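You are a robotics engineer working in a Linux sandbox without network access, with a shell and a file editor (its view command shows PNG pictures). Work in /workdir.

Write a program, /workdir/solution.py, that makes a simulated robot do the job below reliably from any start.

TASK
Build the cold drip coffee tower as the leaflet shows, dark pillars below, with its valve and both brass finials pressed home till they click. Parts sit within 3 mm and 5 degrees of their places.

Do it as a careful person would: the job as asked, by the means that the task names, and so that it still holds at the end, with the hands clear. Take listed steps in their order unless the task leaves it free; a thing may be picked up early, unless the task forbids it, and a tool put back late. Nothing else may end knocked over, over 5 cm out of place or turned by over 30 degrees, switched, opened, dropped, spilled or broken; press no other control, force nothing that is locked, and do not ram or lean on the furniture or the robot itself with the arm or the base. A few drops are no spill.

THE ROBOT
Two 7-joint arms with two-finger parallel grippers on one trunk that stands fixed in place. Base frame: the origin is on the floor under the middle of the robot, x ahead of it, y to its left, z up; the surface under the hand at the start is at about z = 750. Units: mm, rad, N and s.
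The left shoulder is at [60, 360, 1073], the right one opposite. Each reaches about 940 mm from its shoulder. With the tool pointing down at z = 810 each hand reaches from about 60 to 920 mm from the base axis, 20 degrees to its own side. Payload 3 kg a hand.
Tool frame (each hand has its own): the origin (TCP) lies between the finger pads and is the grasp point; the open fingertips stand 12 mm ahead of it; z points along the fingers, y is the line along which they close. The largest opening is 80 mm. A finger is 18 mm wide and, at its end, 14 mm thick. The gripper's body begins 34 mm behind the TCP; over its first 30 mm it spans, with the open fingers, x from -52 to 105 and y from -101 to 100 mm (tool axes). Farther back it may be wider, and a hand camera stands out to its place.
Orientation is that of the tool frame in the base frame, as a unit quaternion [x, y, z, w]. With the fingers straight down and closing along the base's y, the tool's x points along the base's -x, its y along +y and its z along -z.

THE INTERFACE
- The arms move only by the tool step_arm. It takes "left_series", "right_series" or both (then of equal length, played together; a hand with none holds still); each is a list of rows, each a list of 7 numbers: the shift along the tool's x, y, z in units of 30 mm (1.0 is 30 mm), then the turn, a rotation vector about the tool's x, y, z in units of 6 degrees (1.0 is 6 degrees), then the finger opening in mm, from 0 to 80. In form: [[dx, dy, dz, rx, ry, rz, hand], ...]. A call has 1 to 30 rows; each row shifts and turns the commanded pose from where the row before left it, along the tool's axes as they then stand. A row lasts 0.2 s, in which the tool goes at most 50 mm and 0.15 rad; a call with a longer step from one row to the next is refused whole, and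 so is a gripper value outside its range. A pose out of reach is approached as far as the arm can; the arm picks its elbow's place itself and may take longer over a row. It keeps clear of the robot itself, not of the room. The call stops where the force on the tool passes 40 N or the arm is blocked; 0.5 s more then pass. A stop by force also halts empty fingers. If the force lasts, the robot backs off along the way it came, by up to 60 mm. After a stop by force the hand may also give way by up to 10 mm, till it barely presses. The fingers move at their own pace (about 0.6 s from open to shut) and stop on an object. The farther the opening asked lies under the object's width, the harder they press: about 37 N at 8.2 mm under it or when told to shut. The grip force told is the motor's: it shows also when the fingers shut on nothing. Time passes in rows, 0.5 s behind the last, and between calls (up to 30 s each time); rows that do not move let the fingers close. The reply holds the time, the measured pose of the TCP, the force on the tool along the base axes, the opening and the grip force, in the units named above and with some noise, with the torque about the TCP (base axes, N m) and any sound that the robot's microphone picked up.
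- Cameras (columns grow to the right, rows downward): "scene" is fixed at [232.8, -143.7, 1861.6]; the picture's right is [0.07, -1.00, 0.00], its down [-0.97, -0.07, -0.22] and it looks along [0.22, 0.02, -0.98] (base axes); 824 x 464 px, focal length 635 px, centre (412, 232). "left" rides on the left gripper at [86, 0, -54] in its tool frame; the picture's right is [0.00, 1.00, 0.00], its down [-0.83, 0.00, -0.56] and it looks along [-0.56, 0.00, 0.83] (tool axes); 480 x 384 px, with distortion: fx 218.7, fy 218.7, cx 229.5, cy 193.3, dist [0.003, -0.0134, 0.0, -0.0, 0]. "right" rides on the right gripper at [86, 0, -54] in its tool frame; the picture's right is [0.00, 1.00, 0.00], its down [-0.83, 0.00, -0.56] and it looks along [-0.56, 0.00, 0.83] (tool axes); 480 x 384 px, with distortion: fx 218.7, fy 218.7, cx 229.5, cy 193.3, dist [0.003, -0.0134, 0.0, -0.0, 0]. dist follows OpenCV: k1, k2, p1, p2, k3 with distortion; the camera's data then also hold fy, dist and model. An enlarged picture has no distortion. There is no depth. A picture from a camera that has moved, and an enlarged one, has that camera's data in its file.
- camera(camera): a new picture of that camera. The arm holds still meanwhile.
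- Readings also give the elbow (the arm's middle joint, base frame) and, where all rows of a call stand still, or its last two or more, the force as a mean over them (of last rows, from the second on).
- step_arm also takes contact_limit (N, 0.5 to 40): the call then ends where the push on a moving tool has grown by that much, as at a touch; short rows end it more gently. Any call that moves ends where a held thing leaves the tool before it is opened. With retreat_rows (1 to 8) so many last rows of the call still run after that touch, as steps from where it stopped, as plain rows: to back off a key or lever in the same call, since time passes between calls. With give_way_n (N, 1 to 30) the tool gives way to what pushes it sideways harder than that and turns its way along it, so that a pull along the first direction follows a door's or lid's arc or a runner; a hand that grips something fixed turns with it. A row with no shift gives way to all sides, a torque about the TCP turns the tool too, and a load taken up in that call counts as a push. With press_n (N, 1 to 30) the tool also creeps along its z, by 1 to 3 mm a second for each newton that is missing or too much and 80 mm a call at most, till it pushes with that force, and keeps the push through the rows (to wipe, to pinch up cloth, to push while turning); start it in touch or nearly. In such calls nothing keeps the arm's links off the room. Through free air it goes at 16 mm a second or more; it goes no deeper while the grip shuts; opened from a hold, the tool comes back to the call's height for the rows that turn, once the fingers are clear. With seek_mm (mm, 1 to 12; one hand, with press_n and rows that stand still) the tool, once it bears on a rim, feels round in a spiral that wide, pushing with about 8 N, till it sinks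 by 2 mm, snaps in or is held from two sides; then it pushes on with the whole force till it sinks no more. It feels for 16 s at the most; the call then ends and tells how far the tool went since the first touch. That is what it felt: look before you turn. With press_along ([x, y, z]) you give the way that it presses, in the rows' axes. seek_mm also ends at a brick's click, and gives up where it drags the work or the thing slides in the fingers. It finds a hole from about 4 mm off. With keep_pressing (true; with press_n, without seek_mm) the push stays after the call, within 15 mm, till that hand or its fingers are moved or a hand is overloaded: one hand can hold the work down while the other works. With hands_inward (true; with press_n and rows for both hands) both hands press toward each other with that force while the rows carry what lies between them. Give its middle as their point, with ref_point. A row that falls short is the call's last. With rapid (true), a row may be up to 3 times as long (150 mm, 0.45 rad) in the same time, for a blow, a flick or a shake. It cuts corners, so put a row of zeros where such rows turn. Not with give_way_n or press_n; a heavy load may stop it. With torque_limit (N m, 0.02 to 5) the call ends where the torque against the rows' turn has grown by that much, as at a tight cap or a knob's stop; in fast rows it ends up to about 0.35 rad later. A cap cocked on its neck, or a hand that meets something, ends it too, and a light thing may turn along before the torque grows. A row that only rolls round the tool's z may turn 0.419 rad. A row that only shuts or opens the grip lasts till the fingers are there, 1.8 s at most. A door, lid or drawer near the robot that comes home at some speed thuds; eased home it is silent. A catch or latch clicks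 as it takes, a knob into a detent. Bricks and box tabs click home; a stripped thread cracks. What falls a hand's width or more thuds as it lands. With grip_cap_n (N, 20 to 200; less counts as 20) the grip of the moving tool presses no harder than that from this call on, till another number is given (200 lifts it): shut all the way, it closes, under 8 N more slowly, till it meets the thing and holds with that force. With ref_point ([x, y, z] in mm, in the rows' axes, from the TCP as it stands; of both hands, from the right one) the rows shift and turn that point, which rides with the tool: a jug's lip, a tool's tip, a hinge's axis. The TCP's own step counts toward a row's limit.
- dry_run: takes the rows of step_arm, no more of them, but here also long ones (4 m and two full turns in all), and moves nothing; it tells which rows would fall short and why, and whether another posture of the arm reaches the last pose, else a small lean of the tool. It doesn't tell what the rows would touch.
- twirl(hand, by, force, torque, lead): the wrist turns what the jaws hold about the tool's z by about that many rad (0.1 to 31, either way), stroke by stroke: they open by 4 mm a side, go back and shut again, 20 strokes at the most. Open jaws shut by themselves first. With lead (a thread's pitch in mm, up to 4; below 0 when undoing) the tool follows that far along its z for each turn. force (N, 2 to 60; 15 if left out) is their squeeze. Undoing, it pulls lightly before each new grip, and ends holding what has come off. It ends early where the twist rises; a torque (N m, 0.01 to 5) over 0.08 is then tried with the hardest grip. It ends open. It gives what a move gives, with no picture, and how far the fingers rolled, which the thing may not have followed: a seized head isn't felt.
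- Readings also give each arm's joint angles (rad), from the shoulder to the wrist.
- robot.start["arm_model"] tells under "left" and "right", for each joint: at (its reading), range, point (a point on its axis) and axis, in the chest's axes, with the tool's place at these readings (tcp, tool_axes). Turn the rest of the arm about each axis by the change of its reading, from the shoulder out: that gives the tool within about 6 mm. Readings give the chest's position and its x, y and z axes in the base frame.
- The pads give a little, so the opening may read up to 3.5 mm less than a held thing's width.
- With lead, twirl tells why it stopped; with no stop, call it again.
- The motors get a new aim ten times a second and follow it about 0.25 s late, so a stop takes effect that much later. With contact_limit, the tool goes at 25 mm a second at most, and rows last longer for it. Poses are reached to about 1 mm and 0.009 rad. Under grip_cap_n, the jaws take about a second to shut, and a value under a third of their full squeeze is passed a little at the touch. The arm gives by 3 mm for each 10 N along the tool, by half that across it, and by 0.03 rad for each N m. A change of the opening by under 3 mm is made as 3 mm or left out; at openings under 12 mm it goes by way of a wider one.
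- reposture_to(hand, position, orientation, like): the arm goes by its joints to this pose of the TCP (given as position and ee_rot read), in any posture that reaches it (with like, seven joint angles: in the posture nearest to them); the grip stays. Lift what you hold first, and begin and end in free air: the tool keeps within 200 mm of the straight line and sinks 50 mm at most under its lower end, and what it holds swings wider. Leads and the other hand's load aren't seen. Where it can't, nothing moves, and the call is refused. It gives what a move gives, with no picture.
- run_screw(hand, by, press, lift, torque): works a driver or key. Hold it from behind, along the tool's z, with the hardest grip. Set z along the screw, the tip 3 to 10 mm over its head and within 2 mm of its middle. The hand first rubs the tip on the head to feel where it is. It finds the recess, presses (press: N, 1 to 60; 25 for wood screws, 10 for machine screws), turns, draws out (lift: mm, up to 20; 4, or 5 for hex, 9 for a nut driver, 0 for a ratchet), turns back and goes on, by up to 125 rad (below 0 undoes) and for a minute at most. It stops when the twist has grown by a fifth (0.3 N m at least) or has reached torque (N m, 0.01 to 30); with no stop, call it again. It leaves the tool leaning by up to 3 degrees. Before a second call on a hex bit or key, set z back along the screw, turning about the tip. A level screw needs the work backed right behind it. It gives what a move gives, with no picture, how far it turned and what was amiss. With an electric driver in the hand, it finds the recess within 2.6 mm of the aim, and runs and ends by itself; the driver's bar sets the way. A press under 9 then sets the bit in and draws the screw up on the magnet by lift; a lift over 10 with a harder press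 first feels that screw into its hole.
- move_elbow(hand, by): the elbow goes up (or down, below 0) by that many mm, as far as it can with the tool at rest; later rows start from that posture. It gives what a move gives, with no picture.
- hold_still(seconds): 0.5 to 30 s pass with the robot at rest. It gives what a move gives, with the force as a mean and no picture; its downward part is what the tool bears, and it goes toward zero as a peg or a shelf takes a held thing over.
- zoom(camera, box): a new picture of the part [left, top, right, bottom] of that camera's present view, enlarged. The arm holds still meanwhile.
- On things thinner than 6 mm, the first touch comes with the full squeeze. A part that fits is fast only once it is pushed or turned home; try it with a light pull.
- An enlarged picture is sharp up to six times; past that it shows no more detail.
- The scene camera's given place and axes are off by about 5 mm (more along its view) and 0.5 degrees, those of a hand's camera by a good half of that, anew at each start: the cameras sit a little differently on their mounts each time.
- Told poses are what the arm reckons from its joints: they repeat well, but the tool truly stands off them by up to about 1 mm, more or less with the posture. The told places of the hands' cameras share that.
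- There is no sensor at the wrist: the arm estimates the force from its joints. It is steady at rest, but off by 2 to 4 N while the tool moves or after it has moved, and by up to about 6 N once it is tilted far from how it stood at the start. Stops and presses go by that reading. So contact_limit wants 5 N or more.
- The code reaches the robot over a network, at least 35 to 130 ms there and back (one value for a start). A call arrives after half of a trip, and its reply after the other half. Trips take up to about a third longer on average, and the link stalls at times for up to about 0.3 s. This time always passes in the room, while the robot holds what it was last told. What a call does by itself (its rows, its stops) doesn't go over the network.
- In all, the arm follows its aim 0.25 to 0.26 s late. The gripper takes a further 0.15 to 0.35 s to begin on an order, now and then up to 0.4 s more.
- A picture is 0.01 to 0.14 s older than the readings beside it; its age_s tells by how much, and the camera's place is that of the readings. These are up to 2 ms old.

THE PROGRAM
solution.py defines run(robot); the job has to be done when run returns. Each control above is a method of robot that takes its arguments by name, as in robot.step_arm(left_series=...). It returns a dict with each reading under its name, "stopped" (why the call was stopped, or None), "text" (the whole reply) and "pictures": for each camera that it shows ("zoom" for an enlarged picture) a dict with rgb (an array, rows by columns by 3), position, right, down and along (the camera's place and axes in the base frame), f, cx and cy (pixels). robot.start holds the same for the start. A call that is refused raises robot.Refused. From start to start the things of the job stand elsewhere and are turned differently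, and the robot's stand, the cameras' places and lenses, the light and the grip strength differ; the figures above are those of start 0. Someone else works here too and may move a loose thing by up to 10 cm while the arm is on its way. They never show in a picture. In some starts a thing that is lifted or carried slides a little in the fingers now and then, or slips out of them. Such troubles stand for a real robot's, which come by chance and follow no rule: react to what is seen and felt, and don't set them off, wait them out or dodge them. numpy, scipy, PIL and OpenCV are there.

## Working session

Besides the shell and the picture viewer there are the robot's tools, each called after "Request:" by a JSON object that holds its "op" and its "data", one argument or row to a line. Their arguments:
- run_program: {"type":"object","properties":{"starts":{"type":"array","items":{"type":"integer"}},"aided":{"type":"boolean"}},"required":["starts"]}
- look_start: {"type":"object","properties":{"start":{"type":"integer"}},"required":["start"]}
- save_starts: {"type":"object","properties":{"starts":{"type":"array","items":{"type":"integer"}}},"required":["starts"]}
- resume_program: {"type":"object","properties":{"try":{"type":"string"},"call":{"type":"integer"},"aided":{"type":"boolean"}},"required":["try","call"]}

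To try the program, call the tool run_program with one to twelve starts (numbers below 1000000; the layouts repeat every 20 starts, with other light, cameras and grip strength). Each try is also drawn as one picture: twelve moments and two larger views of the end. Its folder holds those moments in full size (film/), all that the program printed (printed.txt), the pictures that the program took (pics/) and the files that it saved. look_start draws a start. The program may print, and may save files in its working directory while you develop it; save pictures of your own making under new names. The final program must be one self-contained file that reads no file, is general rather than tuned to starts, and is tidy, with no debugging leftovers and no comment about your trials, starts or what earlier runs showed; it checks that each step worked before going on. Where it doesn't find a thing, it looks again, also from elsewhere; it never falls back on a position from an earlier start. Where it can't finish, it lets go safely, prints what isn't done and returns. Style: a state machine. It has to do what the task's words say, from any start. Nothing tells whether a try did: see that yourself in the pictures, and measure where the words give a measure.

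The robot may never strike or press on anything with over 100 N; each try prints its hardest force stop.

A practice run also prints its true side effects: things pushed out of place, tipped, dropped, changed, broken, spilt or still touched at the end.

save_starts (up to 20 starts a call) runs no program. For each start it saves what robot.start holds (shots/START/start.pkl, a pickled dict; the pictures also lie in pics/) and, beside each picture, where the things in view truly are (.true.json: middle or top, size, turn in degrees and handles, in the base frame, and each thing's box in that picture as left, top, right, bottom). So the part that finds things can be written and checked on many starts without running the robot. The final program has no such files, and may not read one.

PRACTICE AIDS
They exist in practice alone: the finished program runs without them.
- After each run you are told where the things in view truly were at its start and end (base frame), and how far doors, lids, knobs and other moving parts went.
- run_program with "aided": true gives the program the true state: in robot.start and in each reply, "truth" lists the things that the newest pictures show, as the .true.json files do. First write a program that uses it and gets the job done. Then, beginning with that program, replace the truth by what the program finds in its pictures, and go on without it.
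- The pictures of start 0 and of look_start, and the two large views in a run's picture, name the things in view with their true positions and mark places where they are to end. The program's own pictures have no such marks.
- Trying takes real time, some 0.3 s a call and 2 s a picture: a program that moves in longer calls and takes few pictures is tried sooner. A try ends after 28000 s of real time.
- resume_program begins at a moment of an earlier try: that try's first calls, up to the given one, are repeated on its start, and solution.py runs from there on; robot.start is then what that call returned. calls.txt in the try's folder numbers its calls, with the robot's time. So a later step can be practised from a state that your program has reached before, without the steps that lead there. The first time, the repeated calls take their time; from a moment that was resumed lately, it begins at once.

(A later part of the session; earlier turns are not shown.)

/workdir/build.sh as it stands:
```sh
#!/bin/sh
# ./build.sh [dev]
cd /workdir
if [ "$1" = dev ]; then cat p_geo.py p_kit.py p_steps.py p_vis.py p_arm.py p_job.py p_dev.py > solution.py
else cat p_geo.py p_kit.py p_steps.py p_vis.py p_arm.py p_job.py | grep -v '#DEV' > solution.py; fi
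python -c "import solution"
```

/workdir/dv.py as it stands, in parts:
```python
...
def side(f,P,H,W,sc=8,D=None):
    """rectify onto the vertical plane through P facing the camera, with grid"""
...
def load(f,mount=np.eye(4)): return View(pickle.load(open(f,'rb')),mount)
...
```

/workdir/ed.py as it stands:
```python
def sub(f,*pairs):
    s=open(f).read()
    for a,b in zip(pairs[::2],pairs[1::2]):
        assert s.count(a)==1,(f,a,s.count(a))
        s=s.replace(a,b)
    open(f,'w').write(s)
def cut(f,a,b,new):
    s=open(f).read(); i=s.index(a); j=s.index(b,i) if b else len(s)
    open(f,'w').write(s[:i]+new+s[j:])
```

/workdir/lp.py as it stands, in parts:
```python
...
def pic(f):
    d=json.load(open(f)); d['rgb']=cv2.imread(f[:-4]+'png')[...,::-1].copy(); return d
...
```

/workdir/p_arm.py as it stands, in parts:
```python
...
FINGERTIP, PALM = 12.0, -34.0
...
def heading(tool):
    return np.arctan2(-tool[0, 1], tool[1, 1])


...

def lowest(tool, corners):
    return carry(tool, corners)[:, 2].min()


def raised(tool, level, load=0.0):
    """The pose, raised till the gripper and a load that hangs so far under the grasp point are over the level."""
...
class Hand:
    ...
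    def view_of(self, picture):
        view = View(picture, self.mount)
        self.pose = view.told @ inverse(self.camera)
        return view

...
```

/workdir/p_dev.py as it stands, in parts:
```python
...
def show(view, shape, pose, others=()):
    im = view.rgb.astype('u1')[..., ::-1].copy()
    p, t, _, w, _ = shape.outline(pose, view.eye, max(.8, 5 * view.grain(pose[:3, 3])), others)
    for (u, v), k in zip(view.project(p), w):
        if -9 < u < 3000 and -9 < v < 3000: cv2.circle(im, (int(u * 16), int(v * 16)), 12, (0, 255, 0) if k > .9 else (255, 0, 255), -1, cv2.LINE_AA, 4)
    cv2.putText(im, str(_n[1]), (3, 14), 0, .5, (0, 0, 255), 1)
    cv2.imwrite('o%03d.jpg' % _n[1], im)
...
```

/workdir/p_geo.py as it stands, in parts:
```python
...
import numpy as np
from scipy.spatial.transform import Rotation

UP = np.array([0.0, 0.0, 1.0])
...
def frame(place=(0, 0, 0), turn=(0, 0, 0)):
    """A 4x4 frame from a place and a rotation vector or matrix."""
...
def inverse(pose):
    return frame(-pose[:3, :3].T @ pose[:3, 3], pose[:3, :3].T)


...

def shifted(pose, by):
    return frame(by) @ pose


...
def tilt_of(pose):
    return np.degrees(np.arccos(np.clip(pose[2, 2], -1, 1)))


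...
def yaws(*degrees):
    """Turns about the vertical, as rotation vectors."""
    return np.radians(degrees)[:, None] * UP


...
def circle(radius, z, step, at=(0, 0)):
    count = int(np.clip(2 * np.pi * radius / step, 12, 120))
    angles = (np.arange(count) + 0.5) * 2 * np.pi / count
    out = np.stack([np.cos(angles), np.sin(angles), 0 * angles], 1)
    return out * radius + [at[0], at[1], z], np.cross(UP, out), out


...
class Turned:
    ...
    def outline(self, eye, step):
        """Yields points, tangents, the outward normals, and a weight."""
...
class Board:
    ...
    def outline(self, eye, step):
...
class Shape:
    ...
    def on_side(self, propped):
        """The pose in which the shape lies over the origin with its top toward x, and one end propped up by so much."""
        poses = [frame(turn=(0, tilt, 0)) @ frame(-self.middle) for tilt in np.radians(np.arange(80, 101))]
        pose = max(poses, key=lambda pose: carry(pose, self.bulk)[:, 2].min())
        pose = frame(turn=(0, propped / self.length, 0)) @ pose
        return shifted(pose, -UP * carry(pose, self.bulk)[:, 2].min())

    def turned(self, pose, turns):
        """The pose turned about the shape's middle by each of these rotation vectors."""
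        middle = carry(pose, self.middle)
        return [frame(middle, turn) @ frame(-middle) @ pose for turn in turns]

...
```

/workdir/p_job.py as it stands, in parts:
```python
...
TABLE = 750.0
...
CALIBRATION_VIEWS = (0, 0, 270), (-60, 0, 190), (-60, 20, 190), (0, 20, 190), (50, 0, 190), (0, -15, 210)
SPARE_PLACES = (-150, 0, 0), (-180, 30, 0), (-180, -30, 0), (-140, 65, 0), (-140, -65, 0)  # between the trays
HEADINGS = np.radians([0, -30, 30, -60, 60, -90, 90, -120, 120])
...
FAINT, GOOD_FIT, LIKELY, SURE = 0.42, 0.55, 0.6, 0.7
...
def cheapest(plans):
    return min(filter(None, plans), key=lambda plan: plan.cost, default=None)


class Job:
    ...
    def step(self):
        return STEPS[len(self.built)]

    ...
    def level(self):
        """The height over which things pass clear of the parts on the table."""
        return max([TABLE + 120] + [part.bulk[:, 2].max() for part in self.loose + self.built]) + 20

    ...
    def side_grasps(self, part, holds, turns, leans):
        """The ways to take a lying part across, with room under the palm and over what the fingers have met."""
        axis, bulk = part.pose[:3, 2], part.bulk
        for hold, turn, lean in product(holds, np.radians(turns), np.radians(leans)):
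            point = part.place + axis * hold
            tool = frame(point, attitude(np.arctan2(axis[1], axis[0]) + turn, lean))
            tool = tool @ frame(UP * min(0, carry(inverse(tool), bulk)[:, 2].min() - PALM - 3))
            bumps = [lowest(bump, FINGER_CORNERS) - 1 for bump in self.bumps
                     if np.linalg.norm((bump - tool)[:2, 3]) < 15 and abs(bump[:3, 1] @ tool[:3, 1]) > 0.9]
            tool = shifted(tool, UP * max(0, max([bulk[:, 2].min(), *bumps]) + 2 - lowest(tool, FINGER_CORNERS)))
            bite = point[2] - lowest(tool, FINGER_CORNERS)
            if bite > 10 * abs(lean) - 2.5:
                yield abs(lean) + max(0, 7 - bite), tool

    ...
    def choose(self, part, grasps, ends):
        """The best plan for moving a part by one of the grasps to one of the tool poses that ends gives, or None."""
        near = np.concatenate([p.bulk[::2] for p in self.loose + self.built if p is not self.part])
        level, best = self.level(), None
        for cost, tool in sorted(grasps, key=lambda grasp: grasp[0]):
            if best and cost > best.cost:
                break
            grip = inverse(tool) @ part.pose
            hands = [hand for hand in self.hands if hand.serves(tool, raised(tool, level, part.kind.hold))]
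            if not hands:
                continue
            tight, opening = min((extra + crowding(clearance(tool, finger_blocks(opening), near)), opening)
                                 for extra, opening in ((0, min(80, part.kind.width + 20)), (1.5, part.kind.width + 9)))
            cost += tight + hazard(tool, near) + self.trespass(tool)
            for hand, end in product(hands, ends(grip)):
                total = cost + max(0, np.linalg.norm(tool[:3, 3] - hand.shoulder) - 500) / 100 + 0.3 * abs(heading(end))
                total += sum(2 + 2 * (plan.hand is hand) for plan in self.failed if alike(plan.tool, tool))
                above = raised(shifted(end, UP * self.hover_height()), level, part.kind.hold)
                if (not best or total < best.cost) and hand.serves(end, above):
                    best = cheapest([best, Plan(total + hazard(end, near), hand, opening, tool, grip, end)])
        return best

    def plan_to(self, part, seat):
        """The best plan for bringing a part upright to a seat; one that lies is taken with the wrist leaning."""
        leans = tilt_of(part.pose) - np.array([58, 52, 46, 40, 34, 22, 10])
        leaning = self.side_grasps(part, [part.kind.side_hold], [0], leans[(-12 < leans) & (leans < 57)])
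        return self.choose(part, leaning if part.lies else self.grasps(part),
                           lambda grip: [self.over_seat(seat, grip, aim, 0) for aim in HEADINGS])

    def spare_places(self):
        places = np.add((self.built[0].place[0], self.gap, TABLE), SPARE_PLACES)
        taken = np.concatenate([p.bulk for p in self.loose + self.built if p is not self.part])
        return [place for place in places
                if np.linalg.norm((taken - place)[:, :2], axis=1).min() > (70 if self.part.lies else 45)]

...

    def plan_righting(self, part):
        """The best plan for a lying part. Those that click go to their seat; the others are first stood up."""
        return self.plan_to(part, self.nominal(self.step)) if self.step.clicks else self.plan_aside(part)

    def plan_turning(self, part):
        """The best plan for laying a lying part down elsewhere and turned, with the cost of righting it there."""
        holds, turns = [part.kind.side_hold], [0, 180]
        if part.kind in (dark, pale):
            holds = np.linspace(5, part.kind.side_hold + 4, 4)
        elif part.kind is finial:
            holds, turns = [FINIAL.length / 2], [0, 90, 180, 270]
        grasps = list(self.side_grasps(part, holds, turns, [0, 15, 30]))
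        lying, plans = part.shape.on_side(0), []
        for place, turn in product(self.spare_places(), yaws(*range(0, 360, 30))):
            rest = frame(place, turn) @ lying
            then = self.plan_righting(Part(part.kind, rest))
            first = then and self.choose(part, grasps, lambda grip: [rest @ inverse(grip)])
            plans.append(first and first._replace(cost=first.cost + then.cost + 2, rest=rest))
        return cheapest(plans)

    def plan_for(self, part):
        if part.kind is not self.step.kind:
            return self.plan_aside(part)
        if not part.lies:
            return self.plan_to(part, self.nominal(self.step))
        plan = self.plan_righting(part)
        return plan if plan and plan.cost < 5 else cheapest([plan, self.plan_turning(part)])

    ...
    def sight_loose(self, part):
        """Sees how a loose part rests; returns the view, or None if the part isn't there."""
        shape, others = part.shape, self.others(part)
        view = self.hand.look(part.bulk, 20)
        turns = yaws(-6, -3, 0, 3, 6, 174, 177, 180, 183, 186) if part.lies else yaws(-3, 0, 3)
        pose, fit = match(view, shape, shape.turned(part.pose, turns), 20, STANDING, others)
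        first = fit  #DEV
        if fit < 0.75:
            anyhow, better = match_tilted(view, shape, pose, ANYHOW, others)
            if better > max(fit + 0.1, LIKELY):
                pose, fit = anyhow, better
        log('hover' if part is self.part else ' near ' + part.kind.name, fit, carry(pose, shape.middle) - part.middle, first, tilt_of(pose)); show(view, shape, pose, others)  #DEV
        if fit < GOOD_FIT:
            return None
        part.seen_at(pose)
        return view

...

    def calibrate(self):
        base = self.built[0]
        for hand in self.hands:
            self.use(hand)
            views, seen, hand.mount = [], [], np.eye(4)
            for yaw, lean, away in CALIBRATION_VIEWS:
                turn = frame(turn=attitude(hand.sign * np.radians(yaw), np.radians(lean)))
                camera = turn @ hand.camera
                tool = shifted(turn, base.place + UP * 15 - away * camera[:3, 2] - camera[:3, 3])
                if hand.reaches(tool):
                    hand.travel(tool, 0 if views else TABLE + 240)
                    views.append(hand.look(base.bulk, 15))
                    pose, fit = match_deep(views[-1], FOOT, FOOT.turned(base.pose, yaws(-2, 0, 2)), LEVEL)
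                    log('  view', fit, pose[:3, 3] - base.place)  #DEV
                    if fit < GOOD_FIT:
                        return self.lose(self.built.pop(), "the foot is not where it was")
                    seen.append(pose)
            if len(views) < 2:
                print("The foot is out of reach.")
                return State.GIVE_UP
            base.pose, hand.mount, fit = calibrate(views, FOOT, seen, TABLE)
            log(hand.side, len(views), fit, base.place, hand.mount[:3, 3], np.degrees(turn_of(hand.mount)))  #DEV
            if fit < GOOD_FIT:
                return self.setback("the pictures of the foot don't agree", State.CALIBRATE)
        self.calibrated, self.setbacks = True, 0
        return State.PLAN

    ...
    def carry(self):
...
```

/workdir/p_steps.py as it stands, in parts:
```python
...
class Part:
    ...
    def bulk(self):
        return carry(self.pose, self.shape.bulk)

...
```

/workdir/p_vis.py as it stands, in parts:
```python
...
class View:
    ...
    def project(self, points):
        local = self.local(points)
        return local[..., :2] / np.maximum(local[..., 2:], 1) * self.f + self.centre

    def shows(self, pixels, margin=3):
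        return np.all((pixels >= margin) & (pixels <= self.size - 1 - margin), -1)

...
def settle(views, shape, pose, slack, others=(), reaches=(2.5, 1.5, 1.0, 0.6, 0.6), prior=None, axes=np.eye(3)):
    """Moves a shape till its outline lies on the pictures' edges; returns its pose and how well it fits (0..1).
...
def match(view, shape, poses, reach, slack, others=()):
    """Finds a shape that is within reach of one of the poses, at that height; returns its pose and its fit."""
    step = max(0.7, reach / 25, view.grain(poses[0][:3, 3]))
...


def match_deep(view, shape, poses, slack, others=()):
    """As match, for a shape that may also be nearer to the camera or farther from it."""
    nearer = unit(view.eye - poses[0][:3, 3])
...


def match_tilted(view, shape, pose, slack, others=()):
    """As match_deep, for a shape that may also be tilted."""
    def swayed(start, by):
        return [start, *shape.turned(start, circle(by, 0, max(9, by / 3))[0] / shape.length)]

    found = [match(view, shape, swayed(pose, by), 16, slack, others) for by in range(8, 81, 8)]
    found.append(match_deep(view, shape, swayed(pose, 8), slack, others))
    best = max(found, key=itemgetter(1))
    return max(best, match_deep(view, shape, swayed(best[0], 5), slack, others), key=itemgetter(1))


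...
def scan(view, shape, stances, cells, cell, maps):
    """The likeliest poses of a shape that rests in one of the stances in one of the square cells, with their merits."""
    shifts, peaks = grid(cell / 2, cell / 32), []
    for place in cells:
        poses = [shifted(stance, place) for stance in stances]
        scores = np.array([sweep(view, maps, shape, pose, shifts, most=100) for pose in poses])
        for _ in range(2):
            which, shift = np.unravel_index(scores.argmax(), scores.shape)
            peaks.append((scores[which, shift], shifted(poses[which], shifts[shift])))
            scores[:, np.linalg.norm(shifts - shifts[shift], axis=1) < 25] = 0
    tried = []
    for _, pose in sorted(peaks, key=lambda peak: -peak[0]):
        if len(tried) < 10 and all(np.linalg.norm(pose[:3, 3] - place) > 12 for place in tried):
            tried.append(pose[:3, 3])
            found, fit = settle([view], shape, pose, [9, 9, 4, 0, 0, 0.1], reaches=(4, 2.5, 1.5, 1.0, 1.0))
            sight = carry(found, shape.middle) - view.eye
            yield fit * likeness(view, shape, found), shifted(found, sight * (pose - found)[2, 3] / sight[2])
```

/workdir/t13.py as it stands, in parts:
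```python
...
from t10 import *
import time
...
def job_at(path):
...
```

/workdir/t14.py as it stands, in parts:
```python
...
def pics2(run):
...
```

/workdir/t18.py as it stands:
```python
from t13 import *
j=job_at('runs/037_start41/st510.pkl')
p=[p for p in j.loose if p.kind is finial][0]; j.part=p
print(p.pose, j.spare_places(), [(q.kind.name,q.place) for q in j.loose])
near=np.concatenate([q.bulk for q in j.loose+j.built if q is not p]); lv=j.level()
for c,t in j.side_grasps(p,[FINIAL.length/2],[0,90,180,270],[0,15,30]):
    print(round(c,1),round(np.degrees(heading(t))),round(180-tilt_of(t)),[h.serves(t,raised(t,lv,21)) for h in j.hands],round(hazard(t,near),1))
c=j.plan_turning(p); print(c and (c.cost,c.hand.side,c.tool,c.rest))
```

```bash
cd /workdir && cat > e2.py <<'E'
from ed import *
sub('p_geo.py','from scipy.spatial.transform import Rotation','from scipy.spatial.distance import cdist\nfrom scipy.spatial.transform import Rotation')
sub('p_vis.py',
'''            found, fit = settle([view], shape, pose, [9, 9, 4, 0, 0, 0.1], reaches=(4, 2.5, 1.5, 1.0, 1.0))
''',
'''            found, fit = settle([view], shape, pose, slack, reaches=(4, 2.5, 1.5, 1.0, 1.0))
            for beside in [shifted(found, by) for by in circle(3, 0, 9)[0][::2] if 0.4 < fit < 0.85]:
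                again = settle([view], shape, beside, slack, reaches=(2, 1.5, 1.0, 1.0))
                found, fit = max((found, fit), again, key=itemgetter(1))
''',
'''    tried = []
''','''    tried, slack = [], [9, 9, 4, 0, 0, 0.1]
''')
cut('p_vis.py','def match_tilted(','def calibrate(','''def exposure(view, shape, pose, others):
    """The share of a shape's outline that is in the picture and not behind other things."""
    whole, bare = (shape.outline(pose, view.eye, 2, things)[0] for things in ((), others))
    return view.shows(view.project(bare)).sum() / max(len(whole), 1)


def match_tilted(view, shape, pose, slack, others=()):
    """As match_deep, for a shape that may also be tilted; it has to be well in view and rest at the same level."""
    def swayed(start, by):
        return [start, *shape.turned(start, circle(by, 0, max(9, by / 3))[0] / shape.length)]

    def best_of(*matches):
        return max([(pose, 0.0)] + [(found, fit) for found, fit in matches if exposure(view, shape, found, others) > 0.6
                                    and abs(lowest(found, shape.bulk) - lowest(pose, shape.bulk)) < 11],
                   key=itemgetter(1))

    best = best_of(match_deep(view, shape, swayed(pose, 8), slack, others),
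                   *(match(view, shape, swayed(pose, by), 16, slack, others) for by in range(8, 81, 8)))
    return best_of(best, match_deep(view, shape, swayed(best[0], 5), slack, others))


''')
sub('p_arm.py','''def lowest(tool, corners):
    return carry(tool, corners)[:, 2].min()


''','')
sub('p_geo.py','''def shifted(pose, by):''','''def lowest(pose, points):
    return carry(pose, points)[:, 2].min()


def shifted(pose, by):''',
'''        pose = max(poses, key=lambda pose: carry(pose, self.bulk)[:, 2].min())''','''        pose = max(poses, key=lambda pose: lowest(pose, self.bulk))''',
'''-UP * carry(pose, self.bulk)[:, 2].min())''','''-UP * lowest(pose, self.bulk))''')
cut('p_job.py','    def spare_places(self):','    def plan_righting(','''    def spare_poses(self, stance):
        """Where the part may rest in this stance on the bare table; one that isn't wanted yet goes to a side."""
        taken = np.concatenate([p.bulk[::5, :2] for p in self.loose + self.built if p is not self.part])
        for place in SPARE_PLACES if self.part.kind is self.step.kind else SIDE_PLACES:
            pose = shifted(stance, np.add((self.built[0].place[0], self.gap, TABLE), place))
            if cdist(carry(pose, self.part.shape.bulk[::5])[:, :2], taken).min() > 26:
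                yield pose

    def plan_aside(self, part):
        """The best plan for standing a part on the bare table."""
        plan = cheapest(self.plan_to(part, pose) for pose in self.spare_poses(frame()))
        return plan and plan._replace(rest=plan.end @ plan.grip)

''')
sub('p_job.py',
'''SPARE_PLACES = (-150, 0, 0), (-180, 30, 0), (-180, -30, 0), (-140, 65, 0), (-140, -65, 0)  # between the trays''',
'''SPARE_PLACES = (-150, 0, 0), (-180, 30, 0), (-180, -30, 0)  # between the trays, before the foot
SIDE_PLACES = (-140, 75, 0), (-140, -75, 0), (-200, 75, 0), (-200, -75, 0)''',
'''        for place, turn in product(self.spare_places(), yaws(*range(0, 360, 30))):
            rest = frame(place, turn) @ lying
''',
'''        for rest in [pose for turn in yaws(*range(0, 360, 30)) for pose in self.spare_poses(frame(turn=turn) @ lying)]:
''',
'''            if better > max(fit + 0.1, LIKELY):''','''            if better > max(fit + 0.1, SURE):''',
'''first, tilt_of(pose)); show(view, shape, pose, others)  #DEV
        if fit < GOOD_FIT:
''','''first, tilt_of(pose), 'exp', float(exposure(view, shape, pose, others))); show(view, shape, pose, others)  #DEV
        if fit < GOOD_FIT or exposure(view, shape, pose, others) < 0.35:
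''',
'''total += sum(2 + 2 * (plan.hand is hand) for plan''','''total += sum(4 + 4 * (plan.hand is hand) for plan''',
'''carry(inverse(tool), bulk)[:, 2].min() - PALM - 3''','''lowest(inverse(tool), bulk) - PALM - 3''',
)
E
python e2.py && ./build.sh dev && cat t15.py | head -30; sed -i 's/, j.spare_places()//' t18.py; python t18.py | tail -9
```

```text
from t14 import *
import time
run='runs/031_start52'; P=pics2(run); ims=[]
for st,n in ((709,711),(709,714),(836,838),(836,841),(759,761)):
    d=pickle.load(open(f'{run}/st{st}.pkl','rb')); j=job_at(f'{run}/st{st}.pkl'); p=[p for p in j.loose if p.kind is finial][0]
    v=View(pic(P[n]),d['hands'][0][2]); t=time.time()
    pose,fit=match(v,FINIAL,[p.pose],20,STANDING)
    q,f=match_tilted(v,FINIAL,pose,ANYHOW); print(n,round(fit,2),round(f,2),round(tilt_of(q)),carry(q,FINIAL.middle),round(time.time()-t)); ims.append(draw(v,FINIAL,q))
sheet(ims,5,sc=.7)
0.3 57 15 [False, False] 0.0
0.5 57 30 [True, False] 0.0
0.0 147 0 [False, True] 38.7
0.3 147 15 [False, False] 0.0
0.5 147 30 [False, False] 0.0
0.0 -123 0 [False, True] 0.0
0.3 -123 15 [False, True] 0.0
0.5 -123 30 [False, True] 0.0
None
```

```bash
cd /workdir && cat > t21.py <<'E'
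from t14 import *
from multiprocessing import Pool
import time
def one(a):
    run,st,n,kind,h,w,note=a; run='runs/'+run
    d=pickle.load(open(f'{run}/st{st:03d}.pkl','rb')); j=job_at(f'{run}/st{st:03d}.pkl'); P=pics2(run)
    hand=j.hand=j.hands[h]; hand.mount=d['hands'][h][2]; hand.width=w; v=hand.view_of(pic(P[n])); hand.look=lambda *a:v
    p=min([p for p in j.loose if p.kind.name==kind],key=lambda p:np.linalg.norm(v.project(p.middle)-v.size/2)); was=p.middle
    S.show=lambda *a:0; t=time.time(); r=j.sight_loose(p)
    return note,r is not None,p.middle-was,round(tilt_of(p.pose)),round(time.time()-t)
C=[('034_start75',455,458,'valve',0,36,'true valve'),('037_start41',281,284,'drip spreader',1,62,'bogus'),('037_start41',502,504,'valve',0,41,'bogus hidden'),('037_start47',80,86,'carafe',1,78,'bogus moved'),
('031_start52',709,711,'finial',0,41,'true finial'),('031_start52',836,838,'finial',0,41,'true finial'),('031_start52',759,761,'finial',0,41,'true finial')]
if __name__=='__main__':
    for r in Pool(2).imap(one,C): print(*r)
    j=job_at('runs/037_start41/st510.pkl'); [p for p in j.loose if p.kind is tank][0].pose=frame((371,-180,750)); [p for p in j.loose if p.kind is valve][0].pose=frame((328,164,754))
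    p=j.part=[p for p in j.loose if p.kind is finial][0]; t=time.time(); c=j.plan_for(p); print(c.cost,c.hand.side,np.degrees(heading(c.tool)),c.rest is None,time.time()-t)
E
OMP_NUM_THREADS=1 python t21.py; OMP_NUM_THREADS=1 timeout 400 python t17.py 3
```

```text
true valve True [10.47  2.75 -4.66] 12 13
bogus False [0. 0. 0.] 0 17
bogus hidden False [0. 0. 0.] 0 6
bogus moved False [0. 0. 0.] 0 17
true finial True [ 1.14 -3.35 -1.43] 56 11
true finial True [ 0.75  0.32 -5.09] 56 11
true finial True [-2.92 -2.19 -4.63] 56 11
3.9302686528772455 left 57.30036051547267 False 9.0698721408844
('brew cylinder', 'ok') 60
('carafe', 'ok') 60
('coffee filter', 'ok') 60
('dark pillar', 'ok') 120
('deck', 'graze60') 1
('deck', 'ok') 118
('deck', 'pale>ok') 1
('drip catcher', 'ok') 60
('drip spreader', 'graze50') 1
('drip spreader', 'ok') 43
('drip spreader', 'pale>ok') 16
('finial', 'ok') 120
('pale pillar', 'ok') 120
('tank cover', 'ok') 60
('water tank', 'ok') 60
900 max time 11.069526433944702
(15, 'drip spreader', 'graze50', 40, array([290., 291., 754.]), 1.6185929775238037)
(18, 'deck', 'graze60', 75, array([497., 533., 761.]), 0.41573119163513184)
```

```bash
cd /workdir && ls hook.py 2>/dev/null; ./build.sh dev; cp p_*.py bak/
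```

```text
(no output)
```

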